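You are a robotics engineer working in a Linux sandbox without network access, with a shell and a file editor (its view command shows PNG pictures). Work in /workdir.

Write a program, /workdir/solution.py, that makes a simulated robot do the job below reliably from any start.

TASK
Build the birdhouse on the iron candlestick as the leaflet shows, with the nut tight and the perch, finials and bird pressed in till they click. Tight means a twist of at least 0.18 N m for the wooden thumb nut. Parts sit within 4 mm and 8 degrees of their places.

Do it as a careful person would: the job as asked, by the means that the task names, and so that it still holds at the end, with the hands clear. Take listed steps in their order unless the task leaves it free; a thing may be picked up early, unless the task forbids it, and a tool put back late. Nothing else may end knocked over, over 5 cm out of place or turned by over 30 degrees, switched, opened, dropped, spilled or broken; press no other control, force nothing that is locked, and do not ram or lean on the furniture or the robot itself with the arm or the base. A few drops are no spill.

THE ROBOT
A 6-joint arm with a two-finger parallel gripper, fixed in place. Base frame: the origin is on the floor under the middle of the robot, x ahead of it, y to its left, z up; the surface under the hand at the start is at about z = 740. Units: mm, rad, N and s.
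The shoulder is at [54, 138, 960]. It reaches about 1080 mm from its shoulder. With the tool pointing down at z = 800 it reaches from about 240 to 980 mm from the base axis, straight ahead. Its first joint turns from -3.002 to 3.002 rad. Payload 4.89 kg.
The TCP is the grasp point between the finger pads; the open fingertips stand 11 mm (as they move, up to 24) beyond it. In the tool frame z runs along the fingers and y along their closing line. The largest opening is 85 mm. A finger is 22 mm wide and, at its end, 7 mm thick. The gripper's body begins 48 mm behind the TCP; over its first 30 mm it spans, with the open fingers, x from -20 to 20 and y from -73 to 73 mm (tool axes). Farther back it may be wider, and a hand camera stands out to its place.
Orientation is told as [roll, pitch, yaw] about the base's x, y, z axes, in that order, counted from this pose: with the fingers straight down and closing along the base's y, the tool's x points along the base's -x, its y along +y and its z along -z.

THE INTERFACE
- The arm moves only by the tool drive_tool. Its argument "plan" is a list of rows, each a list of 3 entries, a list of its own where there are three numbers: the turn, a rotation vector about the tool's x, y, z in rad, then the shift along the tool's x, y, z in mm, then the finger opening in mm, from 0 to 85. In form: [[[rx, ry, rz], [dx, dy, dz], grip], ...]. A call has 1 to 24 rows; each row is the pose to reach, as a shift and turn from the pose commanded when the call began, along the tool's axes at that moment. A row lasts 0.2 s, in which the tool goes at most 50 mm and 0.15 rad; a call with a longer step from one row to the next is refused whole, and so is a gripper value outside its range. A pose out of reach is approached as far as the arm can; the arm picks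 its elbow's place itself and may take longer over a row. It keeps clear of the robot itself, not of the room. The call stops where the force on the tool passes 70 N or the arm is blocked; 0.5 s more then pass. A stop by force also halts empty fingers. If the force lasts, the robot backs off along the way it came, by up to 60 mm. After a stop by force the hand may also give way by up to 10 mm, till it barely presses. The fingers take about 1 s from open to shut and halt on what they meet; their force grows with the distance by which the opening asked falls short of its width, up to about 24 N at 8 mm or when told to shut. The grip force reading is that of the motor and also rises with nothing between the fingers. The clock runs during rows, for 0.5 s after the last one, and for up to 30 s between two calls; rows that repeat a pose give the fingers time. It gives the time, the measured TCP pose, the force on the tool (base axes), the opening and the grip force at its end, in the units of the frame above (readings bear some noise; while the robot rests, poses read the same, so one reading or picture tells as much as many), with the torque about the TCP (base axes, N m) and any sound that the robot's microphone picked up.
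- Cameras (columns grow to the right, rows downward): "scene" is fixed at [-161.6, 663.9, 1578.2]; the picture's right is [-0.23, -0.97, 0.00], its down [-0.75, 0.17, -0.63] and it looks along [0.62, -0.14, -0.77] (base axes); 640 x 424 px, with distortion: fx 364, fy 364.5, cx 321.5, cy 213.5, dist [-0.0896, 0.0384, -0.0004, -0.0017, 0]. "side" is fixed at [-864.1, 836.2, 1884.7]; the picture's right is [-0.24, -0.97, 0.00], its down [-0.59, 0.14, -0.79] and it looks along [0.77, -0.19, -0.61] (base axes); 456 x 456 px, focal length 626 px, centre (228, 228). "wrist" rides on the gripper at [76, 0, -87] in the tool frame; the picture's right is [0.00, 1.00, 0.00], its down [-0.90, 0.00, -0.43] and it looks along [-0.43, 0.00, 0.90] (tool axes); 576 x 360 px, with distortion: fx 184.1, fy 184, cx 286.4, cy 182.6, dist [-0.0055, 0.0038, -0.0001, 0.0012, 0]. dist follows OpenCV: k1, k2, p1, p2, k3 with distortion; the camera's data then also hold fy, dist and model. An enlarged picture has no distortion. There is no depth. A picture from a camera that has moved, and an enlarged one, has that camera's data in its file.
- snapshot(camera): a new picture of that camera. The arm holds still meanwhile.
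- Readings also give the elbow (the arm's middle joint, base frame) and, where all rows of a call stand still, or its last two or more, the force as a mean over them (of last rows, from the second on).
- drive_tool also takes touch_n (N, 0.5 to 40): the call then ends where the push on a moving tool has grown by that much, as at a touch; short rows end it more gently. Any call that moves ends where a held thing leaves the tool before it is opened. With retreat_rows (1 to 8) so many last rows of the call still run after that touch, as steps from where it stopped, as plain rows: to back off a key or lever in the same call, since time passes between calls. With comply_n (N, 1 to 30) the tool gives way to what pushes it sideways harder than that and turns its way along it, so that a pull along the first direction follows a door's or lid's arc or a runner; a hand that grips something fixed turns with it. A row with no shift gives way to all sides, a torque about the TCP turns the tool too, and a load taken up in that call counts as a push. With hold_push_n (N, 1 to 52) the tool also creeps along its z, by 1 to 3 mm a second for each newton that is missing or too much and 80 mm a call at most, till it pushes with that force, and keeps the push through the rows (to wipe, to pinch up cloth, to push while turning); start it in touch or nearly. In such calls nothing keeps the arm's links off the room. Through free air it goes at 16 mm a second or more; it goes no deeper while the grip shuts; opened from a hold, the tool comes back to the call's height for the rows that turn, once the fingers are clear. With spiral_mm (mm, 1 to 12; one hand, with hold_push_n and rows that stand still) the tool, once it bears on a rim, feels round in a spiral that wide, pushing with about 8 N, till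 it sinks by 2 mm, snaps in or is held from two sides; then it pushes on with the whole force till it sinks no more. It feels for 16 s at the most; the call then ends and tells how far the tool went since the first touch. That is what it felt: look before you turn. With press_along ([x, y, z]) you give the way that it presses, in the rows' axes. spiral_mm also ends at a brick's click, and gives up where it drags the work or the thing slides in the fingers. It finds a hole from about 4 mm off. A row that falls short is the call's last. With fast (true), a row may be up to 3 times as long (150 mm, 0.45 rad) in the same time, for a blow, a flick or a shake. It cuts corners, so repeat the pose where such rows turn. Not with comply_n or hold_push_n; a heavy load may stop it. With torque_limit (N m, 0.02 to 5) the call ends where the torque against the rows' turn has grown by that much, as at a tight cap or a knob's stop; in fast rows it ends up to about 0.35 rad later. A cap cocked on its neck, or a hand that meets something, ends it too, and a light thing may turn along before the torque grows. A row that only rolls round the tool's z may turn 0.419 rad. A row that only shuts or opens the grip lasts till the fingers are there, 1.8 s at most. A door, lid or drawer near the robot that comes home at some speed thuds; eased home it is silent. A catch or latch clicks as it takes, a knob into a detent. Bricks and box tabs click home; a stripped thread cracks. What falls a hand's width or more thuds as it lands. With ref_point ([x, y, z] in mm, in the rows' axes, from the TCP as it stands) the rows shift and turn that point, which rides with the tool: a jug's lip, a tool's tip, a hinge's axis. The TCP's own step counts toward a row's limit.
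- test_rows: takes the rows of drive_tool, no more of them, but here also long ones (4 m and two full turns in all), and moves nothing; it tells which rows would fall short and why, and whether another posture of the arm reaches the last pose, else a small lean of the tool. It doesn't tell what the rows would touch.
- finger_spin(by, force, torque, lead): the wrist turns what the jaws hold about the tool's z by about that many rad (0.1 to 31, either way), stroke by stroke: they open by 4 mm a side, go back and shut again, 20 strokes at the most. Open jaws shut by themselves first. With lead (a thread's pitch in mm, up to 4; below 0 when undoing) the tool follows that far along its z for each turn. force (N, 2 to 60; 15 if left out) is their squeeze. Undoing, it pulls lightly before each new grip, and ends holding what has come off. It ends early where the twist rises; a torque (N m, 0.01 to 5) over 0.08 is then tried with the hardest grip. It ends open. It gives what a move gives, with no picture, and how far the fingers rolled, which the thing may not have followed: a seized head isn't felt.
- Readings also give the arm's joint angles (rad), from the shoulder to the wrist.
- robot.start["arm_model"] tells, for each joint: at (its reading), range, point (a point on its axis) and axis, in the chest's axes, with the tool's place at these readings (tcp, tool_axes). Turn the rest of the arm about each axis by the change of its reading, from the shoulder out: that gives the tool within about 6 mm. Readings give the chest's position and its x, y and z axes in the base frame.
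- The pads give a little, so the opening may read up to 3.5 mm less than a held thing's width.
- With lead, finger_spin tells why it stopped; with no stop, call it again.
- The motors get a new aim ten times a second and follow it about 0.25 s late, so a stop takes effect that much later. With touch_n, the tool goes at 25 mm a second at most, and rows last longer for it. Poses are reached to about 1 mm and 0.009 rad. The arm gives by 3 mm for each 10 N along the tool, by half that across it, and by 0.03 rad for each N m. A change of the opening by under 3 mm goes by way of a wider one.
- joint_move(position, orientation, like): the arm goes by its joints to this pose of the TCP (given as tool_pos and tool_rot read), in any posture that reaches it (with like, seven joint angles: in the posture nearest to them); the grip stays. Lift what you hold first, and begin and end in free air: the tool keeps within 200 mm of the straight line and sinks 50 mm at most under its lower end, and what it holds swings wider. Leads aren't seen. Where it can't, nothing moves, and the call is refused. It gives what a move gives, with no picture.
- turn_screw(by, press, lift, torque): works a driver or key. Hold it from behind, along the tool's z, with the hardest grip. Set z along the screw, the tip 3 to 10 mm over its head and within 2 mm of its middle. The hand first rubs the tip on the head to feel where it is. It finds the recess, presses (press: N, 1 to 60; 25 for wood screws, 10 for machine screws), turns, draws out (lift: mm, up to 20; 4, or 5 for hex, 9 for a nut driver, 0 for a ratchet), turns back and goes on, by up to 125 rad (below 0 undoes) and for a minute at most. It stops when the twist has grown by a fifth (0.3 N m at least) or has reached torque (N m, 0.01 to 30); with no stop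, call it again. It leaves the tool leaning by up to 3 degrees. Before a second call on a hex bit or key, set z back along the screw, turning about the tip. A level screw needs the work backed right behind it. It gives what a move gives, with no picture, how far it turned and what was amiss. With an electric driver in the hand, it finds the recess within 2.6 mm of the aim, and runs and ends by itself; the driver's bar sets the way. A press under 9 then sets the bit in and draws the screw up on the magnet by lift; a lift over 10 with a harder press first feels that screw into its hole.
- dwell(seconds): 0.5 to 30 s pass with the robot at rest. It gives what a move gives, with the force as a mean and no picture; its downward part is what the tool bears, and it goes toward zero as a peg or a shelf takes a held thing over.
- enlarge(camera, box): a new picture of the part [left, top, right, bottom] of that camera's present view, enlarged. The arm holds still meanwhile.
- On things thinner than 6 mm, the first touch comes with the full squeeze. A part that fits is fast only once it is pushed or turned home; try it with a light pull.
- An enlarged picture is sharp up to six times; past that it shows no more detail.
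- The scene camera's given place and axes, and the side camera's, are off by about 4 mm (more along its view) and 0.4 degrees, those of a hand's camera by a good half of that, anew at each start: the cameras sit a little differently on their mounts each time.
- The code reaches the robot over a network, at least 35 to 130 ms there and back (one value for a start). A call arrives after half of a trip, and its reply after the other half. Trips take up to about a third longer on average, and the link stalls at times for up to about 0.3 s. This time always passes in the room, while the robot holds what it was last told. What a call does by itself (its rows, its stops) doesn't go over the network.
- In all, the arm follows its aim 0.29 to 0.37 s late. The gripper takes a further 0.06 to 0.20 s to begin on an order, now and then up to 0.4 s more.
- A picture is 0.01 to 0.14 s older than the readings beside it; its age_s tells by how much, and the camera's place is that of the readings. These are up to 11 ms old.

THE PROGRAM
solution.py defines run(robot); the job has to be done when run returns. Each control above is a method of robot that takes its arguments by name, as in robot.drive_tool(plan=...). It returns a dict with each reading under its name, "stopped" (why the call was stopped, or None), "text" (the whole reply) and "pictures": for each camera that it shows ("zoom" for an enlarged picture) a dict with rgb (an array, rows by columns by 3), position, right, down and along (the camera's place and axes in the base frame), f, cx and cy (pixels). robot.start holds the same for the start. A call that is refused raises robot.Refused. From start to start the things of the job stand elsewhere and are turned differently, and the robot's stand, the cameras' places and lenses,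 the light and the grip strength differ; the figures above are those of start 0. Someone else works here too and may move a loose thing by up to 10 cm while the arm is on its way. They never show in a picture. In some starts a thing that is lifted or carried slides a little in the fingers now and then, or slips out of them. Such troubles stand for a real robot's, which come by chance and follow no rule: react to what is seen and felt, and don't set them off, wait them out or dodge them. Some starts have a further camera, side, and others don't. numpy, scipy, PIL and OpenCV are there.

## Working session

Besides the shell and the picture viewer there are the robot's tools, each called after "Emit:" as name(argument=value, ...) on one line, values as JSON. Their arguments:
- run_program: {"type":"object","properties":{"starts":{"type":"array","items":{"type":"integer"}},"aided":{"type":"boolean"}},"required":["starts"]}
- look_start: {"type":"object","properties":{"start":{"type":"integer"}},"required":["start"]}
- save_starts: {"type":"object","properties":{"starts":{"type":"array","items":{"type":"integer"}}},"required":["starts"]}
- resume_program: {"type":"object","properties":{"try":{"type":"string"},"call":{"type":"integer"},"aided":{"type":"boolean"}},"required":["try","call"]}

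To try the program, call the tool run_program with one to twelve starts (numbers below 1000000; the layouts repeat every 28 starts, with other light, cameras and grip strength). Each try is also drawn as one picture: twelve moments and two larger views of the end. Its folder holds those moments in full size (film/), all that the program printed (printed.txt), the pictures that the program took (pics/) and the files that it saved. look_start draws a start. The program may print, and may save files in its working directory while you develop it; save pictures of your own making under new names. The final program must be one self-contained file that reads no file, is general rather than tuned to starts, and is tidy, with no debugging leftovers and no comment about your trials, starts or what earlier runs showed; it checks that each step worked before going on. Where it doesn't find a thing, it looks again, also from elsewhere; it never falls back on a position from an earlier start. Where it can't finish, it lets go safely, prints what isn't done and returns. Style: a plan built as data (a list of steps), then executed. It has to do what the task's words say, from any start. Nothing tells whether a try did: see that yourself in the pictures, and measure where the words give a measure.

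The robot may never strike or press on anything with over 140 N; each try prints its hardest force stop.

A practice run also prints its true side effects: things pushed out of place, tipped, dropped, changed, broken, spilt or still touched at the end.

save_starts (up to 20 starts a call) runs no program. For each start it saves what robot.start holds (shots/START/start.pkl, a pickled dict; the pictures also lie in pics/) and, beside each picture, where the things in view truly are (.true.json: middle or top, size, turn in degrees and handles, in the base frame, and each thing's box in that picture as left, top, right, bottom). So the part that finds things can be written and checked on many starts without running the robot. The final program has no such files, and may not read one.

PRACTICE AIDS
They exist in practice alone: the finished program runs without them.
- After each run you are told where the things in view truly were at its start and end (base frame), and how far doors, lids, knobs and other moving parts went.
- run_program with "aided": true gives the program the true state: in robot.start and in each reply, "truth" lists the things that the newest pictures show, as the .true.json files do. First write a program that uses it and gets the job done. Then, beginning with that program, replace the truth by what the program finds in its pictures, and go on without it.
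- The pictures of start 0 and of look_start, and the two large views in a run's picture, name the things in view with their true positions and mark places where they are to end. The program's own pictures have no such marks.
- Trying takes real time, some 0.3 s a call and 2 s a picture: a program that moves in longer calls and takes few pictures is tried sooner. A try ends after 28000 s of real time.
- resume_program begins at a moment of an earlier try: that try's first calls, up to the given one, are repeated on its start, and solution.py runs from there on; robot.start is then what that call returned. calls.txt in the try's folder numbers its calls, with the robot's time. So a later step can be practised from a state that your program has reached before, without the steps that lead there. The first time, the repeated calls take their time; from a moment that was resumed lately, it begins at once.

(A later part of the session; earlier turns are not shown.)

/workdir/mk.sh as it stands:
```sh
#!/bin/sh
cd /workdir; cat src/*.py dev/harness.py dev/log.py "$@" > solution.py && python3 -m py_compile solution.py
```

```bash
cd /workdir; sed -n 1,352p src/f_build.py
```

```text
# ---------------------------------------------------------------- building

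SURE, FAIR, FAINT = 0.52, 0.38, 0.25
OVERVIEWS = ((0, 750), (0, 600), (18, 700), (-18, 700), (10, 880), (-10, 880))
SCANS = ((0, -10, 0), (50, -20, 0), (-50, -20, 0), (0, -10, 45), (0, -10, -45), (0, 15, 0))
NUDGES = ((0, 0), (0, 1.6), (0, -1.6), (1.6, 0), (-1.6, 0))
GABLE_LEANS = (4.5, 6.5, 2.5)
PUSHES = (5, 5, 8, 12, 12, 12, 12)
FLAT = 13.0  # The pads set anything thinner square to themselves.
ATTEMPTS, TRIES, SHIFTS, MISSES = 30, 8, 8, 2


class Builder:
    def __init__(self, robot):
        self.robot, self.arm, self.scene = robot, Arm(robot), Scene(TABLE_Z)
        self.held, self.grasp, self.snug, self.lost, self.bump = None, None, 0.0, None, None
        self.built, self.shifts = {}, collections.Counter()
        eye, along = self.arm.fixed.p, self.arm.fixed.R[:, 2]
        self.bearing = polar(eye + along * (TABLE_Z - eye[2]) / along[2])[1]

    # -- going about

    def load(self):
        return self.held and (self.held.shape, self.grasp.tool.inverse())

    def go(self, poses, stride, **options):
        """Follows the poses, minding the part in the hand. Returns whether the hand was stopped."""
        stopped = self.arm.follow(poses, stride, **options)
        self.mind_part()
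        return bool(stopped)

    def mind_part(self, least=1.5):
        """Keeps track of the part in the hand. It has slipped out if the fingers have closed to under the least."""
        if self.held:
            self.held.pose = self.arm.tool @ self.grasp.tool.inverse()
            if self.arm.opening < least or "left the tool" in (self.arm.reply["stopped"] or ""):
                self.lost = self.held
                self.withdraw(self.arm.opening + RELEASE_GAP)
                raise Trouble(f"the {self.lost.name} slipped out")

    def obstacles(self):
        return self.scene.others(self.held, self.lost)

    def is_clear(self, tool, room):
        return reachable(tool) and self.scene.room(tool, self.arm.grip, self.obstacles(), room, self.load()) >= room

    def travel(self, goal):
        """Takes the hand to a pose. A part is carried low for as much of the way as is clear."""
        arm, low = self.arm, []
        if self.held and goal.p[2] > arm.aim.p[2] + 60:
            low = swing(arm.aim, goal.moved(Z * (arm.aim.p[2] - goal.p[2])))
            low = list(itertools.takewhile(lambda pose: self.is_clear(pose, 15), low))
            while low and not self.is_clear(low[-1], 35):
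                low.pop()
        start, opening = low[-1] if low else arm.aim, max(arm.opening, arm.grip)
        for leg in (low, *self.scene.route(start, goal, opening, self.obstacles(), self.load())):
            way, guard = [arm.aim, *leg], {} if all(self.is_clear(pose, 6) for pose in leg) else {"touch_n": 8}
            if leg and (self.go(leg, 30 if self.held else 45, **guard) or np.linalg.norm(arm.force) > 6):
                self.bump, done = arm.tool.p, np.argmin([math.dist(pose.p, arm.tool.p) for pose in way])
                self.go(way[:max(1, done)][:-3:-1], 12)
                raise Trouble("the hand was stopped on its way")

    # -- finding things

    def look(self, things, margin=12.0):
        self.arm.rest()
        self.mind_part()
        return self.arm.look(np.concatenate([t.corners() for t in things]), margin)

    def table_point(self, radius, aside=0.0):
        return at(*SHOULDER[:2], self.scene.table, self.bearing + aside) @ (X * radius)

    def overview(self, aside, radius):
        self.travel(viewpoint(self.table_point(radius, aside), 660, self.bearing + aside, -20, 15))
        self.arm.rest()
        return self.arm.panorama()

    def scans(self, middle, radius):
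        """Views of a round patch, each from elsewhere."""
        patch = Thing("patch", Shape([lathe((radius, -20), (radius, 20))]), Pose(middle))
        for yaw, tilt, aside in SCANS:
            pose = drawn_in(viewpoint(middle, 200 + radius, polar(middle)[1] + yaw, tilt, 20, aside))
            for pose in (p for p in (pose, *rise(pose, pose.p[2] + 150)) if self.is_clear(p, 30)):
                self.travel(pose)
                yield self.look([patch], 0)
                break

    def match(self, things, views, spread, reach, start=Pose(), frame=None):
        """Fits things to views from a first guess at their motion. Returns how well they fit, and the motion."""
        others, frame = self.scene.others(self.lost, *things), start @ (frame or things[0].pose)
        motion, quality = fit([t.moved(start) for t in things], views, others, frame, spread, reach)
        if things != [self.held]:
            fitted = [t.moved(motion @ start) for t in things]
            quality *= math.sqrt(np.mean([view.coloured(fitted, others) for view in views]))
        return quality, motion @ start

    def adopt(self, things, matches, least=FAIR):
        """Moves the things as the best of the matches says, if that is good enough."""
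        score, motion = max(matches, key=lambda m: m[0], default=(0, None))
        if score >= least:
            for thing in things:
                thing.pose = motion @ thing.pose
        return score >= least

    def search(self, things, view, region, spread=ON_TABLE, least=FAIR):
        """Looks for things about where they were, and all over a round region of the table."""
        trials = [Pose(), *[Pose(at(yaw=a) @ (6 * X)) for a in range(0, 360, 60)]]
        if any(thing.shape.colour for thing in things):
            trials += Hunt(things, [view], self.scene.others(self.lost, *things), self.scene.table).on_table(region)
        matches = [self.match(things, [view], spread, reach, trial) for trial in trials for reach in (4, 9)]
        likes = [about(things[0].pose, same) for same in SYMMETRIES[things[0].shape]] if len(things) == 1 else [Pose()]
        matches = [(score, min((motion @ like for like in likes), key=Pose.angle)) for score, motion in matches
                   if score >= least and self.scene.space(things, motion, 1) > -4]
        return self.adopt(things, matches, least)

    def survey(self):
        """Finds the kit on the table."""
        missing = [[Thing(name, shape, at(z=TABLE_Z) @ pose) for name, shape, pose in group] for group in GROUPS]
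        self.scene.things.clear()
        for number, (aside, radius) in enumerate(OVERVIEWS):
            view = self.overview(aside, radius)
            for group in list(missing):
                region, least = (self.table_point(800), 520), SURE - 0.03 * number
                if group[0].shape is LEAFLET:
                    if "wall rack" not in self.scene.things:
                        continue
                    region, least = (self.scene.things["wall rack"].pose.p + 150 * outward(region[0]), 250), FAINT
                if self.search(group, view, region, ROUGHLY_ON_TABLE, least):
                    self.scene.things.update({t.name: t for t in group})
                    missing.remove(group)
            if not missing:
                self.scene.area = np.array([t.middle()[:2] for t in self.scene.others() if t.shape is not LEAFLET])
                return view
        raise Trouble("could not find the " + ", ".join(group[0].name for group in missing))

    def calibrate(self, overview):
        """Learns the table's height and how the cameras sit, from views of the kit with the hand turned about."""
        arm, scene, floor = self.arm, self.scene, self.scene.things["floor"]
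        groups = [[scene.things[name] for name, _, _ in group] for group in GROUPS if group[0][1] is not LEAFLET]
        far = arm.look(np.concatenate([thing.corners() for group in groups for thing in group]), 10, "scene")
        views = [overview]
        for yaw, tilt, aside in (-70, 0, -20), (0, -28, 0), (0, 0, 25), (70, 0, 20):
            self.travel(viewpoint(floor.middle(), 270, polar(floor.pose.p)[1] + yaw, tilt, 10, aside))
            views.append(self.look([floor], 30))
            if self.match([floor], views[-1:], (10, 10, 5, 0.6, 0.6, 3), 14)[0] < FAIR:
                raise Trouble("the floor has been moved")
        finger_view = arm.look(arm.fingers().corners(), 8)
        for group in GROUPS:
            carrier = scene.things[group[0][0]].pose
            for name, _, pose in group:
                scene.things[name].pose = at(*carrier.p[:2], TABLE_Z, carrier.yaw()) @ pose
        for reach in 14, 4:
            arm.mount = arm.mount @ calibrate(groups, views, finger_view, arm.fingers(), [], reach)
        if take_aim(far, [thing for group in groups for thing in group]) < FAINT:
            raise Trouble("the fixed camera does not show the kit as the hand's camera does")
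        arm.mount = arm.mount @ calibrate(groups, views, finger_view, arm.fingers(), [far], 3)
        arm.fixed, scene.table = far.camera, scene.things["candlestick"].pose.p[2]
        leaflet = [scene.things["leaflet"]]
        self.adopt(leaflet, [self.match(leaflet, [overview], ROUGHLY_ON_TABLE, reach) for reach in (4, 9)], FAINT)

    def locate(self, thing):
        """Makes sure of where a thing and all that stands with it are. Returns whether they are where they were."""
        things, before = self.scene.group(thing), thing.pose
        frame = Pose(things[0].middle())
        view, region = self.look(things, 20), (frame.p, things[0].shape.radius + 120)
        loose = things == [thing] and thing.shape in GRASPS
        matches = [self.match(things, [view], ON_TABLE, reach, frame=frame) for reach in (3, 8)]
        if (self.adopt(things, [m for m in matches if math.dist(m[1] @ frame.p, frame.p) < 3])
                or self.adopt(things, matches, SURE) or self.search(things, view, region, least=SURE if loose else FAIR)):
            return misplacement(thing, before)[0] < 12
        if loose or not any(self.search(things, view, region) for view in self.scans(*region)):
            self.lost = thing if loose else self.lost
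            raise Trouble(f"the {things[0].name} is not to be found")
        return False

    def look_round(self):
        """After the hand has met something: makes sure of where the things round that place are."""
        scene, place, self.bump = self.scene, np.r_[self.bump[:2], self.scene.table + 30], None
        view = next(self.scans(place, 220), None)
        for carrier in {scene.carrier(thing) for thing in self.obstacles() if view}:
            if math.dist(carrier.middle(), place) < carrier.shape.radius + 200:
                self.search(scene.group(carrier), view, (carrier.middle(), carrier.shape.radius + 120), least=SURE)

    def sightings(self, part, views, region, spots):
        """Where a loose part may be, in the spots or in any attitude over a region: (how likely, motion), best first."""
        scene, found = self.scene, []
        top = part.shape.radius + max([scene.table] + [t.corners()[:, 2].max() for t in scene.others(part)
                                                       if math.dist(t.middle()[:2], region[0][:2]) < region[1] + 80])
        trials = [Pose(), *[scene.pose_of(spot) @ part.pose.inverse() for spot in spots],
                  *Hunt([part], views, scene.others(part), scene.table).anywhere(region, top)]
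        for trial in trials:
            score, motion = self.match([part], views, (5, 5, 5, 10, 10, 10), 4, trial, Pose(part.middle()))
            if score > FAINT and scene.is_supported(part, motion):
                found.append((score + 0.12 * any(scene.sits_in(part.moved(motion), spot) for spot in spots), motion))
        return sorted(found, key=lambda sighting: -sighting[0])

    def pin_down(self, part, spots, least):
        """Makes sure from close by of how a loose part lies, and of the things round it. Returns how well it fits."""
        scene, region = self.scene, (part.middle(), part.shape.radius + 25)
        views = list(itertools.islice(self.scans(*region), 4))
        found = self.sightings(part, views, region, spots) if views else []
        if self.adopt([part], found, least):
            upright = max((part.pose @ same for same in SYMMETRIES[part.shape]), key=lambda pose: pose.R[2, 2])
            part.pose, self.lost = squared(part.shape, upright), None
            self.settle(part, views)
            for carrier in {scene.carrier(t) for t in scene.others(part) if t.gap(part, 30) < 30}:
                things = scene.group(carrier)
                self.adopt(things, [self.match(things, views, (3, 3, 0.3, 0.1, 0.1, 2), r) for r in (3, 8)], SURE)
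            scene.spots[part.name] = scene.spot_of(part, spots)
        return found[0][0] if found else 0.0

    def settle(self, part, views):
        """Where a part all but rests on the table or on a holder, takes it that it does."""
        scene, centre = self.scene, part.pose @ part.shape.centre
        tops = [t.corners()[:, 2].max() for t in scene.others(part) if not t.shape.colour and t.gap(part, 3) < 3]
        levels = []
        for top, rest, same in itertools.product((scene.table, *tops), rests(part.shape), SYMMETRIES[part.shape]):
            tilt = Rotation.align_vectors([Z], [part.pose.R @ (rest @ same).R[2]])[0]
            drop = top + (rest @ part.shape.centre)[2] - centre[2]
            if abs(drop) < 3 and tilt.magnitude() < 0.1:
                levels.append(about(Pose(centre), Pose(Z * drop, tilt.as_matrix())))
        free = self.match([part], views, (1, 1, 1, 1, 1, 1), 2, frame=Pose(centre))[0]
        spread = (2, 2, 0.01, 0.01, 0.01, 3)
        self.adopt([part], [self.match([part], views, spread, 3, level, Pose(centre)) for level in levels], 0.8 * free)

    def recover(self, goal):
        """Finds the lost part: first round where it was last, then farther and farther off."""
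        scene, part, last, searched, doubtful = self.scene, self.lost, self.lost.pose, [], []
        spots = [spot for spot in (goal, *scene.stations(part)) if spot.base]
        scene.spots[part.name], self.arm.grip = None, 85

        def found_in(views, region):
            part.pose = last
            for score, motion in self.sightings(part, views, region, spots)[:12]:
                part.pose = motion @ last
                if score > FAIR and all(math.dist(part.middle(), t.middle()) > part.shape.radius for _, t in doubtful):
                    doubtful.append((self.pin_down(part, spots, SURE), part.moved(Pose())))
                    if not self.lost:
                        return True
            return False

        for place in sorted([part.middle()[:2], *scene.area], key=lambda p: math.dist(p, part.middle()[:2])):
            if all(math.dist(place, other) > 130 for other in searched):
                searched.append(place)
                region, views = (np.r_[place, scene.table + 30], 190), []
                for view in self.scans(*region):
                    views.append(view)
                    if len(views) % 3 == 0 and found_in(views, region):
                        return
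        score, likeliest = max(doubtful, key=lambda d: d[0], default=(0, part))
        part.pose = likeliest.pose
        if score < FAIR or self.pin_down(part, spots, FAIR) < FAIR:
            raise Failure(f"the {part.name} is lost")

    def shown_from(self, tool, things, camera="wrist"):
        """How much of the things' edges a camera would see past the hand and its load."""
        view, load = self.arm.preview(tool, camera), self.held.moved(tool @ self.arm.tool.inverse())
        return sum(t.shape.weight[view.shown(t, [*self.obstacles(), load])].sum() for t in things)

    def lookout(self, things, tool):
        """A clear pose above a tool pose, or near it, from which the things show."""
        poses = [drawn_in(tool.moved(Z * up)) for up in (45, 90)]
        poses += [drawn_in(tool.moved(at(yaw=a) @ (aside, 0, up))) for aside, up in ((100, 45), (160, 90))
                  for a in range(0, 360, 45)]
        best = (0, tool)
        for pose in (p for p in poses if self.is_clear(p, 15)):
            best = max(best, (self.shown_from(pose, things) if things else math.inf, pose), key=lambda b: b[0])
            if best[0] > 200:
                break
        return best[1]

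    # -- minding the part in the hand

    def show_pose(self, lift, within):
        """A clear pose in which the fixed camera sees the part from the side of a finger.

        It is lifted by so much, and within that distance of the middle of the kit.
        """
        tool, eye, poses = self.arm.aim, self.arm.fixed.p, []
        inward = np.r_[self.scene.area.mean(0) - tool.p[:2], 0]
        point = tool.p + Z * lift + inward * max(0, 1 - within / np.linalg.norm(inward))
        point -= outward(point) * max(0, polar(point)[0] - 760)
        ray = (eye - point) / np.linalg.norm(eye - point)
        facing = at(*point, math.degrees(math.atan2(ray[1], ray[0])))
        for yaw, lean, aside in itertools.product(range(-180, 180, 20), (0, 15, 30, 45), both(0, 25)):
            pose = about(facing, turn("yx", (-lean, aside))) @ Pose(point, turn("z", yaw).R @ tool.R)
            poses.append((abs(yaw) / 900 + math.hypot(lean, aside) / 60 - min(0.7, abs(pose.R[:, 1] @ ray)) * 2, pose))
        for _, pose in sorted(poses, key=lambda p: p[0]):
            links = arm_at(joints_for(pose)[0])[1] - point
            hidden = (np.linalg.norm(np.cross(links, ray), axis=1) < LINK_RADIUS + 10) & (links @ ray > 0)
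            if not hidden.any() and self.is_clear(pose, 18):
                part = self.held.moved(pose @ self.arm.tool.inverse())
                if self.shown_from(pose, [part], "scene") > 8 + 0.4 * part.shape.radius:
                    return pose
        return None

    def examine(self):
        """Finds how the part sits in the fingers, from the hand's camera and the fixed one together."""
        arm, part = self.arm, self.held
        poses = (self.show_pose(lift, within) for lift in (40, 50, 70, 100, 140) for within in (240, 500))
        for least, pose in zip((SURE, SURE, FAIR), filter(None, poses)):
            self.travel(pose)
            near, frame = self.look([part], 15), arm.tool @ at(z=15)
            far = arm.look(part.corners(), 15, "scene")
            spread = (4, 1, 4, 6 if self.grasp.shallow else 1.5, 8, 0.003 if self.grasp.width < FLAT else 3)
            matches = [self.match([part], [near, far], spread, 3, frame=frame)]
            if matches[0][0] < SURE + 0.2:
                slides = [about(frame, at(x, 0, z) @ turn("y", angle))
                          for x, z, angle in grid(range(-12, 13, 3), range(-9, 22, 3), range(-90, 91, 2))]
                slides = Hunt([part], [near, far], self.obstacles(), self.scene.table).among(slides)
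                slides += [about(frame, turn("x", angle)) for angle in both(5, 10, 16) if self.grasp.shallow]
                others = [self.match([part], [near, far], spread, 4, slide, frame) for slide in slides]
                best = max(others, key=lambda m: m[0])[1]
                others += [self.match([part], [near, far], spread, reach, best, frame) for reach in (5, 9, 14)]
                matches += [m for m in others if m[0] > matches[0][0] + 0.05]
            if self.adopt([part], matches, least):
                self.grasp = replace(self.grasp, tool=part.pose.inverse() @ arm.tool)
                self.snug = self.snugness(near)
                return
        raise Trouble(f"the {part.name} cannot be made out in the fingers")

    def snugness(self, view):
        """How well the view bears out that the part sits in the fingers as it did."""
        return self.match([self.held], [view], (0.3, 0.3, 0.3, 0.7, 0.7, 0.7), 1.2, frame=self.arm.tool @ at(z=15))[0]

    def has_slid(self):
        """Looks whether the part still sits in the fingers as it did, and examines it if that is in doubt."""
        score, before = self.snugness(self.look([self.held], 15)), self.grasp.tool
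        if score > 0.8 * self.snug:
            return False
        self.examine()
        if misplacement(self.held, self.arm.tool @ before.inverse())[0] < 1.5:
            self.snug = min(self.snug, score)
        return True

    # -- handling parts

    def drag(self, thing, tool, way):
        """Slides a thing, and all that stands in it, over the table with the fingertips pressed on its top."""
        arm, hold = self.arm, thing.pose.inverse() @ tool
        arm.grip = 0
        self.travel(self.scene.retreat(tool.moved(Z * 6), 1, self.obstacles())[-1])
        if not self.locate(thing):
            raise Trouble(f"the {thing.name} has been moved")
        self.shifts[thing.name] += thing.shape not in GRASPS
        tool = thing.pose @ hold
        self.go(self.scene.retreat(tool.moved(Z * 6), 1, self.obstacles())[::-1], 12)
        if not self.go([tool.moved(Z * 6)], 5, touch_n=4) and self.go([tool.moved(-Z * 5)], 2, touch_n=3):
            force = 4 if thing.shape in GRASPS else 10
            self.go([arm.aim.moved(way)], 4, hold_push_n=force, press_along=(-tool.R[2]).tolist())
            for moved in self.scene.group(thing):
                moved.pose = moved.pose.moved((arm.tool.p - tool.p) * (1, 1, 0))
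```

```bash
cd /workdir; cat dev/harness.py dev/log.py; cat dev/x3.py; ./mk.sh && echo ok
```

```text
# ---- dev harness
import pickle as _pk, os as _os, time as _time
np.set_printoptions(precision=2, suppress=True, linewidth=170)
Pose.__repr__ = lambda s: f"<{s.p} {Rotation.from_matrix(s.R).as_euler('xyz', degrees=True)}>"
_N = [0]
def overlay(view, things, others=(), s=1.5, colour=(0, 255, 255)):
    im = cv2.resize(view.rgb[..., ::-1], None, fx=s, fy=s, interpolation=cv2.INTER_CUBIC)
    for t in things:
        for uv in view.project(t.pose @ t.shape.points[view.shown(t, [*others, *things])]):
            cv2.circle(im, tuple(np.round(((uv + .5) * s - .5) * 16).astype(int)), 14, colour, -1, cv2.LINE_AA, 4)
    return im
def show(view, things, others=(), tag=''):
    _N[0] += 1
    cv2.imwrite(f'v{_N[0]:03d}_{tag.replace(" ", "_")}.jpg', overlay(view, things, others), [1, 88])
def say(arm, tag=''):
    r = arm.reply
    extra = {k: v for k, v in r.items() if k not in ('stopped', 'time_s', 'tool_pos', 'tool_rot', 'force', 'torque', 'grip_width', 'gripper_force', 'joint angles', 'elbow', 'chest position', 'chest axes', 'text', 'pictures', 'truth', 'arm_model') and not k.startswith(('joints allow', 'stopped in'))}
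    print(tag, '| t', r['time_s'], arm.tool @ DOWN.inverse(), 'F', arm.force, 'T', r.get('torque'), 'w', arm.opening, 'gf', r.get('gripper_force'), 'stop', (r['stopped'] or '')[:75], extra or '')
def scene_view(arm, point, size=250, cam='scene'):
    c = arm.robot.start['pictures'][cam] if cam in arm.robot.start['pictures'] else None
    U, _, V = np.linalg.svd(np.array([c['right'], c['down'], c['along']], float).T); P = Pose(c['position'], U @ V)
    l = P.inverse() @ np.asarray(point, float); uv = l[:2] / l[2]
    if 'dist' in c: r2 = uv @ uv; uv = uv * (1 + c['dist'][0] * r2 + c['dist'][1] * r2 * r2)
    uv = uv * c['f'] + [c['cx'], c['cy']]; wh = np.array(c['rgb'].shape[1::-1], float); h = wh / 2 * min(1, max(1 / 6, size * c['f'] / l[2] / wh[1]))
    uv = np.clip(uv, h, wh - h)
    p = arm.robot.enlarge(camera=cam, box=[float(v) for v in np.r_[uv - h, uv + h]])['pictures']['zoom']
    U, _, V = np.linalg.svd(np.array([p['right'], p['down'], p['along']], float).T)
    return View(p['rgb'], p['f'], (p['cx'] - .5, p['cy'] - .5), Pose(p['position'], U @ V), Thing('none', NUT, at()))
def seeds(start):
    """group poses from the saved truth of a layout"""
    import json, glob
    T = {}
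    for f in glob.glob(f'/workdir/shots/{start % 28}/pics/*.true.json'):
        for t in json.load(open(f))['things']: T[(t['name'], tuple(t['centre']))] = t
    T = list(T.values()); z = 740.4
    def all_(n): return [t for t in T if n in t['name']]
    def P(t): return at(*t['centre'][:2], z, t['yaw'])
    def mean(ts): return at(*np.mean([t['centre'][:2] for t in ts], 0), z, ts[0]['yaw'])
    G = {'floor': P(all_('floor')[0]) @ at(0, 22), 'candlestick': P(all_('candle')[0]), 'nut': P(all_('nut')[0]), 'roof': P(all_('roof')[0]),
         'gable rack': mean(all_('gable')) @ at(0, -2.5), 'wall rack': mean(all_('wall')), 'picket rack': mean(all_('picket'))}
    if all_('perch'): G['tray'] = P(all_('perch')[0]) @ at(24, 40)
    return {n: Thing(n, s, G[g[0][0]] @ p) for g in GROUPS if g[0][0] in G for n, s, p in g}
def which(robot):
    """layout number, from the truth of an aided run"""
    c = [t for t in robot.start['truth'] if 'candle' in t['name'] or 'roof' in t['name'] or 'floor' in t['name']][0]
    n = 'candlestick' if 'candle' in c['name'] else 'roof' if 'roof' in c['name'] else 'floor'
    return min(range(14), key=lambda s: np.linalg.norm(seeds(s)[n].middle()[:2] - c['centre'][:2]) + abs(seeds(s)[n].pose.yaw() - c['yaw']))
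def dump(out, name='views.pkl'):
    _pk.dump({k: [(v.rgb, v.focal, v.centre, (v.camera.p, v.camera.R), (v.hand.pose.p, v.hand.pose.R)) for v in vs] for k, vs in out.items()}, open(name, 'wb'))


# ---- dev logging
import traceback as _tb, sys as _sys
_LOG = open('log.txt', 'w'); _CALLS = [0]; _CAP = [3600]; _T0 = _time.time()
def log(*a): print(*a, file=_LOG, flush=True)
class Spy:
    def __init__(s, r): s.r, s.start, s.Refused = r, r.start, r.Refused
    def __getattr__(s, n):
        def call(**k):
            if _time.time() - _T0 > _CAP[0]: raise SystemError('real time cap')
            d = getattr(s.r, n)(**k); _CALLS[0] += 1
            if n not in ('enlarge', 'dwell') or d.get('heard'):
                o = {a: b for a, b in k.items() if a != 'plan'}
                log(f"    #{_CALLS[0]} t{d['time_s']} {n[:5]} {len(k.get('plan', []))} {o or ''} p{d['tool_pos']} F{d['force']} w{d['grip_width']}", (d['stopped'] or '')[:60], d.get('heard') or '', d['text'][-330:] if 'spiral_mm' in k else '')
            return d
        return call
def _pp(P): return ' '.join('%.1f' % v for v in P.p) + ' / ' + ' '.join('%.1f' % v for v in np.degrees(P.rotvec()))
def _wrap(cls, name, before=None, after=None):
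    f = getattr(cls, name)
    def g(self, *a, **k):
        c = before(self, *a, **k) if before else None
        try: r = f(self, *a, **k)
        except Trouble as e:
            if not getattr(e, 'told', 0): e.told = 1; log('  !!', name, type(e).__name__, e); print(f'#{_CALLS[0]}', name, type(e).__name__, e)
            raise
        if after: after(self, r, c, *a, **k)
        return r
    setattr(cls, name, g)
_LAST = {}
def _m(self, r, c, things, views, *a, **k): _LAST['views'] = views
_wrap(Builder, 'match', after=_m)
def _ab(self, things, matches, least=FAIR): return things[0].pose
def _aa(self, r, c, things, matches, least=FAIR):
    for v in _LAST.get('views', []):
        if v.rgb.shape[1] < 1000: show(v, things, self.scene.others(*things), _sys._getframe(2).f_code.co_name + '_' + things[0].name + ('' if r else '_FAIL'))
    log(f'  v{_N[0]} {_sys._getframe(2).f_code.co_name} {things[0].name}', 'ok' if r else 'FAIL', ' '.join('%.2f' % m[0] for m in matches[:1] + sorted(matches[1:], key=lambda m: -m[0])[:4]), '|', _pp(c.inverse() @ things[0].pose))
_wrap(Builder, 'adopt', _ab, _aa)
_VIEWS = []
def _la(self, r, c, *a, **k):
    _pk.dump((r.rgb, r.focal, r.centre, (r.camera.p, r.camera.R), (r.hand.pose.p, r.hand.pose.R), self.arm.opening, _state(self)), open(f'w{_CALLS[0]:04d}.pkl', 'wb'))
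def _state(b):
    t = lambda P: (P.p, P.R)
    return dict(W={n: t(x.pose) for n, x in b.scene.things.items()}, spots={n: s and (s.base, t(s.pose), s.depth, s.play) for n, s in b.scene.spots.items()}, table=b.scene.table, mount=t(b.arm.mount), aim=t(b.arm.aim), grip=b.arm.grip,
                held=b.held and b.held.name, lost=b.lost and b.lost.name, grasp=b.grasp and (t(b.grasp.tool), b.grasp.width, b.grasp.cost, b.grasp.shallow), snug=b.snug, shifts=b.shifts, fixed=t(b.arm.fixed), built={PLAN.index(s): x.name for s, x in b.built.items()}, bearing=b.bearing, area=b.scene.area)
def restore(b, st):
    shapes = {n: s for g in GROUPS for n, s, p in g}
    b.scene.things = {n: Thing(n, shapes[n], Pose(*p)) for n, p in st['W'].items()}
    b.scene.spots = {n: Spot(s[0], Pose(*s[1]), *s[2:]) for n, s in st['spots'].items() if s}
    b.scene.table, b.arm.mount, b.arm.aim, b.arm.grip, b.bearing, b.scene.area = st['table'], Pose(*st['mount']), Pose(*st['aim']), st['grip'], st['bearing'], st['area']
    T = b.scene.things
    b.snug, b.shifts = st.get('snug', 0.5), st.get('shifts', collections.Counter())
    if 'fixed' in st: b.arm.fixed = Pose(*st['fixed'])
    b.held, b.lost, b.grasp, b.built = T.get(st['held']), T.get(st['lost']), st['grasp'] and Grasp(Pose(*st['grasp'][0]), *st['grasp'][1:]), {PLAN[i]: T[n] for i, n in st['built'].items()}
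_wrap(Builder, 'look', after=_la); _wrap(Builder, 'overview', after=_la)
def _sv(self, r, c): cv2.imwrite('survey.jpg', overlay(r, self.scene.others(), s=1)[::-1, ::-1])
_wrap(Builder, 'survey', after=_sv)
_wrap(Builder, 'calibrate', after=lambda self, r, c, *a: log('  mount', _pp(CAMERA_MOUNT.inverse() @ self.arm.mount), 'table %.1f' % self.scene.table, 'fixed', _pp(_LAST['fixed'].inverse() @ self.arm.fixed)))
def _pb(self, part, move):
    z, y = (part.pose @ move.stance.same @ move.grasp.tool).R[:, 2], (part.pose @ move.stance.same @ move.grasp.tool).R[:, 1]
    log(f'PICK {part.name} -> {move.spot.base if move.spot else 'ROUGH'} cost {move.cost:.1f} off {math.degrees(math.acos(min(1, -z[2]))):.0f} lean {math.degrees(math.asin(y[2])):.0f} w{move.grasp.width:.0f} play {move.stance.lean.angle():.0f} real {_time.time() - _T0:.0f}')
_wrap(Builder, 'pick', _pb)
for _n in ('screw', 'travel', 'examine', 'locate', 'choose_move', 'lay_down', 'look_round'): _wrap(Builder, _n)
_ta = take_aim
def take_aim(view, things):
    q = _ta(view, things); log('  aim %.2f' % q); return q
def _ra(self, r, c, goal):
    sp = self.scene.spots.get(c.name); t = f"found {c.name} at {c.middle().round()} up {c.pose.R[2].round(2)} in {sp and sp.base}"; log('RECOVERED', t); print(f'#{_CALLS[0]}', t)
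_wrap(Builder, 'recover', before=lambda self, goal: (log('RECOVER', self.lost.name, _pp(self.lost.pose)), self.lost)[1], after=_ra)
_wrap(Builder, 'drag', before=lambda self, t, tool, way: (log('DRAG', t.name, way.round(), 'off %.0f' % math.degrees(math.acos(min(1, -tool.R[2, 2])))), print(f'#{_CALLS[0]} drag', t.name, way[:2].round())))
_wrap(Builder, 'snugness', after=lambda self, r, c, view: log('  snug %.2f of %.2f' % (r, self.snug)))
def _sl(self, r, c, points, margin=12.0, camera='wrist'):
    if camera == 'scene': _pk.dump((r.rgb, r.focal, r.centre, (r.camera.p, r.camera.R), (r.hand.pose.p, r.hand.pose.R), self.opening, _state(_B[0])), open(f's{_CALLS[0]:04d}.pkl', 'wb'))
_B = []
_wrap(Builder, '__init__', after=lambda self, *a: (_B.clear(), _B.append(self), _LAST.update(fixed=self.arm.fixed)))
_wrap(Arm, 'look', after=_sl)
_wrap(Builder, 'line_up', after=lambda self, r, c, *a: log('  lined up for', r[0].base))
_wrap(Builder, 'check', after=lambda self, r, c, part, spot: log('  check', r, '%.1f %.1f' % misplacement(part, self.scene.pose_of(spot))))
for _n in ('set', 'click'): _wrap(Builder, _n, after=lambda self, r, c, spot, goal, *a: log('  left', _pp(goal.inverse() @ self.held.pose)))
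_go = Builder.go
def _g(self, *a, **k):
    try: return _go(self, *a, **k)
    except Trouble as e:
        _pk.dump(_state(self), open(f'drop_{_CALLS[0]}.pkl', 'wb')); raise
Builder.go = _g
def _db(self, step): _pk.dump(_state(self), open(f'step{PLAN.index(step):02d}_{_CALLS[0]}.pkl', 'wb')); log('STEP', PLAN.index(step), 'call', _CALLS[0])
_wrap(Builder, 'do', _db)
_run = run
def run(robot):
    try: _run(Spy(robot))
    except Exception: print(_tb.format_exc()[-700:])
    print('calls', _CALLS[0], 'real %.0f' % (_time.time() - _T0))


# ---- practice only: let parts go on purpose, to exercise the recovery
_ARMED = {}
_follow = Arm.follow
def _chaos(self, waypoints, stride=45.0, **options):
    b = _B[0]
    if not (b.held and 'left' in _ARMED) or options:
        return _follow(self, waypoints, stride, **options)
    poses = [self.aim]
    for goal in waypoints:
        start = poses[-1]; n = max(1, math.ceil(math.dist(start.p, goal.p) / stride))
        poses += [start.towards(goal, (k + 1) / n) for k in range(n)]
    run_ = np.cumsum([math.dist(a.p, c.p) for a, c in zip(poses, poses[1:])])
    if run_[-1] < _ARMED['left']:
        _ARMED['left'] -= run_[-1]
        return _follow(self, waypoints, stride)
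    k = int(np.searchsorted(run_, _ARMED.pop('left')))
    if k: _follow(self, poses[1:k + 1], stride)
    self.grip = min(85, self.opening + (6 if b.grasp.slotted else 12))
    _follow(self, poses[k + 1:k + 3] + [poses[min(k + 2, len(poses) - 1)]] * 2, stride)
    t = f'LET GO {b.held.name} at {(self.tool.p - Z * 740).round()}'; log(t); print(f'#{_CALLS[0]}', t)
    self.reply = dict(self.reply, stopped='the held thing left the tool')
    return 'left'
Arm.follow = _chaos
_wrap(Builder, 'set', lambda *a: _ARMED.clear()); _wrap(Builder, 'screw', lambda *a: _ARMED.clear())
def run(robot):
    rng = np.random.default_rng(int(abs(np.sum(robot.start['pictures']['scene']['position'])) * 10) + SEED)
    b = Builder(Spy(robot)); failed = set()
    try:
        b.get_ready()
        for k, p in CHAOS:
            step = PLAN[k]
            if failed & {0} or (k in (4, 6, 13, 14, 16) and failed & {2, 3}) or (k > 13 and 13 in failed):
                if k in (1, 13): continue
                step = Step('home', step.shape, replace(HOMES[b.parts_for(step)[0].name])); PLAN.append(step); p = 1
            _ARMED.clear(); t0 = _time.time(); dropped = rng.random() < p
            if dropped: _ARMED['left'] = rng.uniform(24, 60) if rng.random() < 0.45 or step.label == 'home' else rng.uniform(100, 480)
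            try:
                b.do(step)
                if dropped: print(f'#{_CALLS[0]} DONE', k, 'real %.0f' % (_time.time() - t0))
            except (Trouble, Failure) as e:
                print(f'#{_CALLS[0]} FAILED', k, e); failed.add(k)
                if b.held: b.lay_down()
                b.built[step] = b.lost or b.parts_for(step)[0]; b.lost = None
        b.stand_clear()
    except Exception: print(_tb.format_exc()[-500:])
    print('calls', _CALLS[0], 'real %.0f' % (_time.time() - _T0))
SEED = 2; _CAP[0] = 4000
CHAOS = [(0, .05), (1, .05), (2, .1), (3, .1), (4, .2), (5, .25), (6, .2), *[(k, .55) for k in range(7, 13)], (13, .05), (14, .25), (15, .25), (16, 1)]
import cProfile as _cp
_run3 = run
def run(robot):
    if int(abs(np.sum(robot.start['pictures']['scene']['position'])) * 10) % 3: return _run3(robot)
    p = _cp.Profile(); p.runcall(_run3, robot); p.dump_stats('prof.out')
ok
```

```bash
cd /workdir; cat src/a_geometry.py src/b_kit.py
```

```text
"""Builds the birdhouse on the iron candlestick, as its leaflet shows.

Lengths are in mm and forces in N. Angles are in degrees, except for joint angles and rotation vectors.
"""
import collections
import functools
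import itertools
import math
from dataclasses import dataclass, replace

import cv2
import numpy as np
from scipy.spatial import ConvexHull
from scipy.spatial.transform import Rotation


class Trouble(Exception):
    """Something did not work, and may be tried again."""


class Failure(Exception):
    """The job cannot be finished."""


# ---------------------------------------------------------------- poses and shapes

class Pose:
    """A rigid placement. pose @ pose composes; pose @ points places the points."""

    def __init__(self, p=(0, 0, 0), R=np.eye(3)):
        self.p, self.R = np.array(p, float), np.array(R, float)

    def __matmul__(self, other):
        if isinstance(other, Pose):
            return Pose(self.R @ other.p + self.p, self.R @ other.R)
        return np.asarray(other, float) @ self.R.T + self.p

    def inverse(self):
        back = np.linalg.inv(self.R)
        return Pose(-back @ self.p, back)

    def moved(self, shift):
        return Pose(self.p + shift, self.R)

    def rotvec(self):
        return Rotation.from_matrix(self.R).as_rotvec()

    def angle(self):
        return math.degrees(np.linalg.norm(self.rotvec()))

    def yaw(self):
        return math.degrees(math.atan2(self.R[1, 0], self.R[0, 0]))

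    def towards(self, other, share):
        step = self.inverse() @ other
        return self @ twist(np.r_[step.p, step.rotvec()] * share)


def twist(x):
    return Pose(x[:3], Rotation.from_rotvec(x[3:]).as_matrix())


def turn(axis, degrees):
    return Pose(R=Rotation.from_euler(axis, degrees, degrees=True).as_matrix())


def about(frame, motion):
    """A motion that is given in a frame, in the base frame."""
    return frame @ motion @ frame.inverse()


def at(x=0.0, y=0.0, z=0.0, yaw=0.0):
    return Pose((x, y, z), turn("z", yaw).R)


X, Y, Z = np.eye(3)
DOWN = Pose(R=np.diag([-1.0, 1.0, -1.0]))


def box(x0, x1, y0, y1, z0, z1):
    return np.array(list(itertools.product((x0, x1), (y0, y1), (z0, z1))), float)


def plate(outline, y0, y1):
    """An (x, z) outline, drawn out along y."""
    return np.array([(x, y, z) for x, z in outline for y in (y0, y1)], float)


def lathe(*profile, sides=20):
    """A (radius, z) profile, turned round z."""
    a = np.arange(sides) * 2 * np.pi / sides
    return np.concatenate([np.c_[r * np.cos(a), r * np.sin(a), np.full(sides, z)] for r, z in profile])


def egg(x, z, length, width, height, pitch=0.0):
    ball = lathe(*[(math.sin(u), math.cos(u)) for u in np.linspace(0.1, np.pi - 0.1, 10)], sides=16)
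    return at(x, 0, z) @ turn("y", -pitch) @ (ball[:, [2, 0, 1]] * [length, width, height])


def slot(x, y, length, width):
    """The rim of a slot in the plane z = 0, with that plane's normal."""
    corners = [(-1, -1), (1, -1), (1, 1), (-1, 1)]
    return np.array([(x + i * length / 2, y + j * width / 2, 0) for i, j in corners]), Z


def bore(pose, radius):
    """The rim of a round hole in the xy plane of a pose, with that plane's normal."""
    return pose @ lathe((radius, 0)), pose.R[:, 2]


class Shape:
    """A union of convex solids, with the rims of its holes and points along all its edges."""

    def __init__(self, solids, rims=(), colour=None, step=2.5):
        self.solids, self.colour, self.planes, edges = solids, colour, [], []
        for points in solids:
            hull = ConvexHull(points)
            normal, corner = hull.equations[:, :3], hull.simplices
            self.planes.append(np.unique(hull.equations.round(5), axis=0))
            i, k = np.nonzero(hull.neighbors > np.arange(len(normal))[:, None])
            j = hull.neighbors[i, k]
            rows = np.c_[points[corner[i, (k + 1) % 3]], points[corner[i, (k + 2) % 3]], normal[i], normal[j]]
            edges.append(rows[(normal[i] * normal[j]).sum(1) < 0.99999])
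        edges += [np.c_[loop, np.roll(loop, -1, 0), np.tile(n, (len(loop), 2))] for loop, n in rims]
        start, end, left, right = np.split(np.concatenate(edges), 4, axis=1)
        length = np.linalg.norm(end - start, axis=1)
        count = np.maximum(1, np.round(length / step)).astype(int)
        e = np.repeat(np.arange(len(count)), count)
        along = (np.arange(len(e)) - np.repeat(np.cumsum(count) - count, count) + 0.5) / count[e]
        self.points = start[e] + along[:, None] * (end - start)[e]
        self.tangent = ((end - start) / length[:, None])[e]
        self.weight = np.minimum(1, (length / count)[e] / step)
        self.left, self.right = left[e], right[e]
        bend = (self.left * self.right).sum(1)
        self.sharp = (bend < 0.8) | (bend > 0.999999)
        self.corners = np.concatenate(solids)
        self.low, self.high = self.corners.min(0), self.corners.max(0)
        self.middle, self.radius = (self.low + self.high) / 2, np.linalg.norm(self.high - self.low) / 2

    def inner(self):
        """Points spread evenly through the shape."""
        points = np.random.default_rng(0).uniform(self.low, self.high, (3000, 3))
        return points[self.depths(points) < -1.5][:60]

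    def centre(self):
        """The centre of mass."""
        points = np.random.default_rng(0).uniform(self.low, self.high, (20000, 3))
        return points[self.depths(points) < 0].mean(0)

    def depths(self, points):
        """How far outside each point lies."""
        return np.min([(points @ planes[:, :3].T + planes[:, 3]).max(1) for planes in self.planes], axis=0)

    def hides(self, points, eye, margin):
        """Which points lie behind this shape, grown by the margin, as seen from the eye."""
        hidden = np.zeros(len(points), bool)
        ray = points - eye
        aside = np.linalg.norm(np.cross(ray, self.middle - eye), axis=1)
        near = np.nonzero(aside < (self.radius + 3) * np.linalg.norm(ray, axis=1))[0]
        for planes in self.planes if len(near) else ():
            a = points[near] @ planes[:, :3].T + planes[:, 3] - margin
            b = planes[:, :3] @ eye + planes[:, 3] - margin
            cut = a / np.where(a == b, 1e-9, a - b)
            enter = np.where((a > 0) & (b <= 0), cut, 0).max(1)
            leave = np.where((a <= 0) & (b > 0), cut, 1).min(1)
            hidden[near] |= (enter < leave) & ~((a > 0) & (b > 0)).any(1)
        return hidden

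    def outline(self, eye):
        """The edge points that show from the eye."""
        ray = eye - self.points
        a, b = (ray * self.left).sum(1) > 0, (ray * self.right).sum(1) > 0
        shown = np.nonzero((a != b) | (self.sharp & a & b))[0]
        return shown[~self.hides(self.points[shown], eye, -0.15)]

    def distance(self, points, far):
        """How near the nearest of the points is, up to far."""
        points = points[((points > self.low - far) & (points < self.high + far)).all(1)]
        return self.depths(points).min(initial=far)


@dataclass(eq=False)
class Thing:
    name: str
    shape: Shape
    pose: Pose

    def moved(self, motion):
        return Thing(self.name, self.shape, motion @ self.pose)

    def middle(self):
        return self.pose @ self.shape.middle

    def corners(self):
        return self.pose @ self.shape.corners

    def gap(self, other, far):
        """The room between two things, up to far."""
        if np.linalg.norm(self.middle() - other.middle()) > self.shape.radius + other.shape.radius + far:
            return far
        relative = self.pose.inverse() @ other.pose
        return min(self.shape.distance(relative @ other.shape.points, far),
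                   other.shape.distance(relative.inverse() @ self.shape.points, far))


# ---------------------------------------------------------------- the kit

GABLE_Y, WALL_X, PICKET_Y, PICKET_XS = 42.0, 40.0, -94.0, (19.0, -19.0, 41.0, -41.0, 63.0, -63.0)
PERCH_Z, PEAK_Z, RIDGE_Z, FINIAL_Y = 41.0, 122.0, 92.0, 50.0
TABLE_Z, SEAT_Z, STUD_Z = 740.0, 86.7, 95.0
PEG = lathe((4, 0), (4, -11), sides=12)


def gable(*rims):
    """Origin: the middle of the lower edge. The cleats that guide the walls are on the +y side."""
    cleats = [plate([(x + s * 3.5, 1), (x + s * 11.5, 1), (x + s * 11.5, 61.6), (x + s * 6.5, 61.6),
                     (x + s * 3.5, 56)], 6.01, 11) for x in (-WALL_X, WALL_X) for s in (-1, 1)]
    board = plate([(-52, 0), (52, 0), (52, 70), (0, PEAK_Z), (-52, 70)], -6, 6)
    shape = Shape([board, box(-25, 25, -6, 6, -11, -0.01), *cleats], rims, "red")
    shape.inner = np.array([(x, y, z) for x, y, z in shape.inner if z > 62 or (abs(x) < 27 and z > 0)])
    return shape


CANDLESTICK = Shape([box(-62, 62, -62, 62, 0, 8.7), lathe((46, 8.71), (46, 14), (12, 30), sides=32),
                     lathe((36, 68), (36, 74.7), sides=32), box(-10.9, 10.9, -10.9, 10.9, 74.71, 84.1),
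                     lathe((4, 84.11), (4, STUD_Z), sides=12)], colour="black")
FLOOR_SLOTS = [slot(0, 0, 24.8, 24.8), slot(0, GABLE_Y, 53.5, 15), slot(0, -GABLE_Y, 53.5, 15),
               *[slot(x, PICKET_Y, 17.4, 9.1) for x in PICKET_XS]]
FLOOR = Shape([box(-76, 76, -104.5, 60.5, -12, 0), box(-20, 20, -71.5, -55, 0.01, 15)],
              FLOOR_SLOTS + [(loop - 12 * Z, -Z) for loop, _ in FLOOR_SLOTS[:3]], "green")
NUT = Shape([lathe((16.9, 0.7), (16.6, 16.8), sides=32)], [bore(at(z=0.7) @ turn("x", 180), 4.3)], "brown")
BACK_GABLE = gable()
FRONT_GABLE = gable(bore(at(0, -6, 74.7) @ turn("x", 90), 15), bore(at(0, 6, 74.7) @ turn("x", -90), 15),
                    bore(at(0, -6, PERCH_Z) @ turn("x", 90), 6))
GABLES = (BACK_GABLE, FRONT_GABLE)
WALL = Shape([box(-35.3, 35.3, -3, 3, 0, 77)], colour="red")
PICKET = Shape([plate([(-7, 0), (7, 0), (7, 43), (0, 52), (-7, 43)], -3, 3)], colour="white")
ROOF = Shape([box(-9.55, 9.55, -64, 64, 68, RIDGE_Z),
              *[plate([(s * 0.01, 65.6), (s * 65.6, 0), (s * 69.4, 3.8), (s * 3.8, 69.4)], -64, 64) for s in (-1, 1)]],
             [bore(at(0, y, RIDGE_Z), 5.8) for y in (-FINIAL_Y, 0, FINIAL_Y)], "grey")
FINIAL = Shape([lathe((8.1, 0.01), (8.1, 3.7), (5, 6.6)), lathe((5, 6.61), (8.5, 11.8), (8.5, 21.6), (2.8, 28.4)),
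                lathe((2.8, 28.41), (0.65, 34.5)), PEG], colour="white")
PERCH = Shape([lathe((6.6, 0.01), (6.6, 2.6), (5, 5.3)), lathe((5, 5.31), (5, 28.6)),
               lathe((5, 28.61), (8, 30), (8, 36.4), (4.5, 39.6), (1, 40)), PEG], colour="pine")
BIRD = Shape([egg(1.7, 20.8, 20, 11.5, 11.5, 14.3), egg(15.9, 33.6, 8, 8, 8), egg(-20.5, 24.1, 13.5, 4, 3.6, -19.5),
              lathe((6.8, 0.01), (6.8, 3)), lathe((2.5, 3.01), (2.5, 12), sides=12), PEG], colour="blue")
LEAFLET = Shape([np.array([(x, y, z) for x in (-211, 211) for y, z in ((0, 0), (149, 263), (191, 0))])], colour="white")


def holder(length, width, height, rims):
    return Shape([box(-length / 2, length / 2, -width / 2, width / 2, 0, height)],
                 [(loop + Z * height, normal) for loop, normal in rims])


PICKET_ROWS = list(itertools.product((-24, 24), (-50, 0, 50)))
GABLE_RACK = holder(270, 60, 19.5, [slot(x, 0, 53.5, 15) for x in (-72, 72)])
WALL_RACK = holder(210, 54, 20, [slot(x, 0, 74, 9.1) for x in (-54, 54)])
PICKET_RACK = holder(90, 150, 18, [slot(x, y, 17.4, 9.1) for x, y in PICKET_ROWS])
TRAY = holder(90, 150, 21.5, [bore(at(x, y), 5.8) for x in (-24, 24) for y in (-40, 40)])

# What stands together on the table: (name, shape, pose), the thing that carries the others first.
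GROUPS = [
    [("gable rack", GABLE_RACK, at()), ("front gable", FRONT_GABLE, at(72, 0, 19.6)),
     ("back gable", BACK_GABLE, at(-72, 0, 19.6))],
    [("wall rack", WALL_RACK, at()), ("wall 1", WALL, at(-54, 0, 5.6)), ("wall 2", WALL, at(54, 0, 5.6))],
    [("leaflet", LEAFLET, at())],
    [("floor", FLOOR, at(z=12))],
    [("candlestick", CANDLESTICK, at())],
    [("roof", ROOF, at())],
    [("picket rack", PICKET_RACK, at()),
     *[(f"picket {i + 1}", PICKET, at(x, y, 7)) for i, (x, y) in enumerate(PICKET_ROWS)]],
    [("tray", TRAY, at()), ("perch", PERCH, at(-24, -40, 22)), ("finial 1", FINIAL, at(24, -40, 22)),
     ("finial 2", FINIAL, at(-24, 40, 22)), ("bird", BIRD, at(24, 40, 22, 90))],
    [("nut", NUT, at())],
]

# The motions that leave a part as it was.
ROUND, HALF_TURNS = [at(yaw=a) for a in range(0, 360, 30)], [at(), at(yaw=180)]
SYMMETRIES = collections.defaultdict(lambda: [at()], {
    CANDLESTICK: ROUND[::3], PICKET: HALF_TURNS, ROOF: HALF_TURNS, NUT: ROUND, FINIAL: ROUND, PERCH: ROUND,
    WALL: HALF_TURNS + [at(z=77) @ turn(axis, 180) for axis in "xy"]})


def squared(shape, pose):
    """The same pose; for a round part that is not upright, with its y axis level."""
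    if SYMMETRIES[shape] is not ROUND or abs(pose.R[2, 2]) > 0.98:
        return pose
    return pose @ at(yaw=math.degrees(math.atan2(pose.R[2, 1], pose.R[2, 0])))


def misplacement(thing, goal):
    """How far a thing's middle is from where it would be in the goal pose, and by how much it is turned."""
    errors = [(goal @ same).inverse() @ thing.pose for same in SYMMETRIES[thing.shape]]
    error = min(errors, key=Pose.angle)
    angle = math.degrees(math.acos(min(1, error.R[2, 2]))) if SYMMETRIES[thing.shape] is ROUND else error.angle()
    return math.dist(error @ thing.shape.middle, thing.shape.middle), angle


@functools.cache
def rests(shape):
    """The poses in which a part can rest on the plane z = 0 with its centre over the origin, the lowest first."""
    planes, poses = ConvexHull(shape.corners).equations, []
    heights = -(planes[:, :3] @ shape.centre + planes[:, 3])
    for height, down in zip(np.sort(heights), planes[np.argsort(heights), :3]):
        foot = shape.corners[(shape.corners - shape.centre) @ down > height - 0.5] - shape.centre
        lying = Pose(R=Rotation.align_vectors([-Z], [down])[0].as_matrix())
        stable = ConvexHull((lying @ foot)[:, :2]).equations[:, 2].max() < -0.06 * height
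        if stable and all((pose @ same).R[2] @ down > -0.9 for pose in poses for same in SYMMETRIES[shape]):
            lying = squared(shape, lying)
            poses.append(lying.moved(Z * height - lying @ shape.centre))
    return poses


# ---------------------------------------------------------------- the robot's build

SHOULDER = np.array([60.0, 0.0, 960.0])
UPPER_ARM, FOREARM, WRIST_SIDE, WRIST_OUT, WRIST_TO_TCP = 425.0, 392.0, 134.0, 100.0, 242.0
ROLL_LIMIT = 2.98
CAMERA_MOUNT = at(75.6, 0, -87.5) @ turn("y", -25.5) @ turn("z", 90)


def fingertip(opening):
    """How far the fingertips stand beyond the TCP."""
    return math.sqrt(57.15 ** 2 - (opening / 2 - 5.6) ** 2) - 32.9


def pads(opening):
    tip = fingertip(opening)
    half = [(11, tip - 37.5), (11, tip - 4), (9.8, tip - 1.2), (7, tip)]
    outline = [(s * x, z) for x, z in half for s in (-1, 1)]
    return [plate(outline, s * opening / 2, s * (opening / 2 + 6.6)) for s in (-1, 1)]


@functools.cache
def hand_shape(opening):
    """The gripper and its camera in the tool frame."""
    def link(half_width, side, *joints, radius=6.5):
        return np.array([(x, side * (y + radius * math.cos(a)), z + radius * math.sin(a)) for y, z in joints
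                         for a in np.arange(8) * np.pi / 4 for x in (-half_width, half_width)])

    inner, tip = opening / 2, fingertip(opening)
    swing = math.asin((inner - 5.6) / 57.15) - 0.70
    knuckle = (30.6 + 31.8 * math.cos(swing + 0.13), -83.4 - 31.8 * math.sin(swing + 0.13))
    solids = [lathe((38, -78), (42, -150), (42, -200), sides=12), box(-20, 20, -38, 38, -78, -62),
              box(-56, -38, -17, 17, -135, -70), CAMERA_MOUNT @ box(-19, 19, -19, 19, -32, -8), *pads(opening)]
    for side in (-1, 1):
        backing = [(x, side * (inner + y), tip - z) for x in (-7.5, 7.5)
                   for y, z in ((6.6, 5.7), (11.4, 5.9), (13.2, 9), (13.4, 45), (6.6, 45))]
        solids += [np.array(backing), link(7.5, side, (inner + 7.8, tip - 42), (inner + 25.7, tip - 51)),
                   link(19.5, side, (inner + 7.8, tip - 45), (12.7, -77)),
                   link(13.5, side, (inner + 25.7, tip - 51), knuckle, (30.6, -83.4))]
    return Shape(solids, step=4)


def hand_at(tool, opening):
    return Thing("hand", hand_shape(round(min(85, max(1, opening)))), tool)


def joints_for(tool):
    """The six joint angles for a tool pose, and how much farther the arm could stretch."""
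    axis = tool.R[:, 2]
    wrist = tool.p - WRIST_TO_TCP * axis - SHOULDER
    pan = math.atan2(wrist[1], wrist[0]) - math.asin(WRIST_SIDE / max(WRIST_SIDE, math.hypot(*wrist[:2])))
    out, side = np.array([math.cos(pan), math.sin(pan), 0]), np.array([-math.sin(pan), math.cos(pan), 0])
    link = np.cross(axis, side)
    bend = math.atan2(np.linalg.norm(link), axis @ side)
    link /= np.linalg.norm(link) + 1e-12
    x, z = (wrist - WRIST_OUT * link) @ out, (wrist - WRIST_OUT * link)[2]
    elbow = math.acos(np.clip((x * x + z * z - UPPER_ARM ** 2 - FOREARM ** 2) / (2 * UPPER_ARM * FOREARM), -1, 1))
    lift = math.atan2(x, z) - math.atan2(FOREARM * math.sin(elbow), UPPER_ARM + FOREARM * math.cos(elbow))
    pitch = lift + elbow + math.atan2(link[2], link @ out)
    roll = math.atan2(link @ tool.R[:, 1], -link @ tool.R[:, 0])
    return np.array([pan, lift, elbow, pitch, bend, roll]), UPPER_ARM + FOREARM - math.hypot(x, z)


def arm_at(joints):
    """The tool pose for six joint angles, and points along the wrist and the forearm."""
    pan, lift, elbow, pitch, bend, roll = joints
    out, side = np.array([math.cos(pan), math.sin(pan), 0]), np.array([-math.sin(pan), math.cos(pan), 0])
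    fore = math.sin(lift + elbow) * out + math.cos(lift + elbow) * Z
    end = SHOULDER + UPPER_ARM * (math.sin(lift) * out + math.cos(lift) * Z) + FOREARM * fore
    link = math.cos(pitch - lift - elbow) * out + math.sin(pitch - lift - elbow) * Z
    wrist = end + WRIST_SIDE * side + WRIST_OUT * link
    axis = math.cos(bend) * side + math.sin(bend) * np.cross(side, link)
    x = -math.cos(roll) * link - math.sin(roll) * np.cross(axis, link)
    points = [wrist, wrist - WRIST_OUT * link, end + WRIST_SIDE / 2 * side, *[end - d * fore for d in (0, 80, 160, 240)]]
    return Pose(wrist + WRIST_TO_TCP * axis, np.c_[x, np.cross(axis, x), axis]), np.array(points)


def reachable(tool, spare=3.0):
    joints, slack = joints_for(tool)
    return slack >= spare and abs(joints[5]) < ROLL_LIMIT and 0.35 < joints[4] < np.pi - 0.35


def polar(point):
    """Radius and bearing of a point about the arm's base."""
    x, y = np.asarray(point)[:2] - SHOULDER[:2]
    return math.hypot(x, y), math.degrees(math.atan2(y, x))
```

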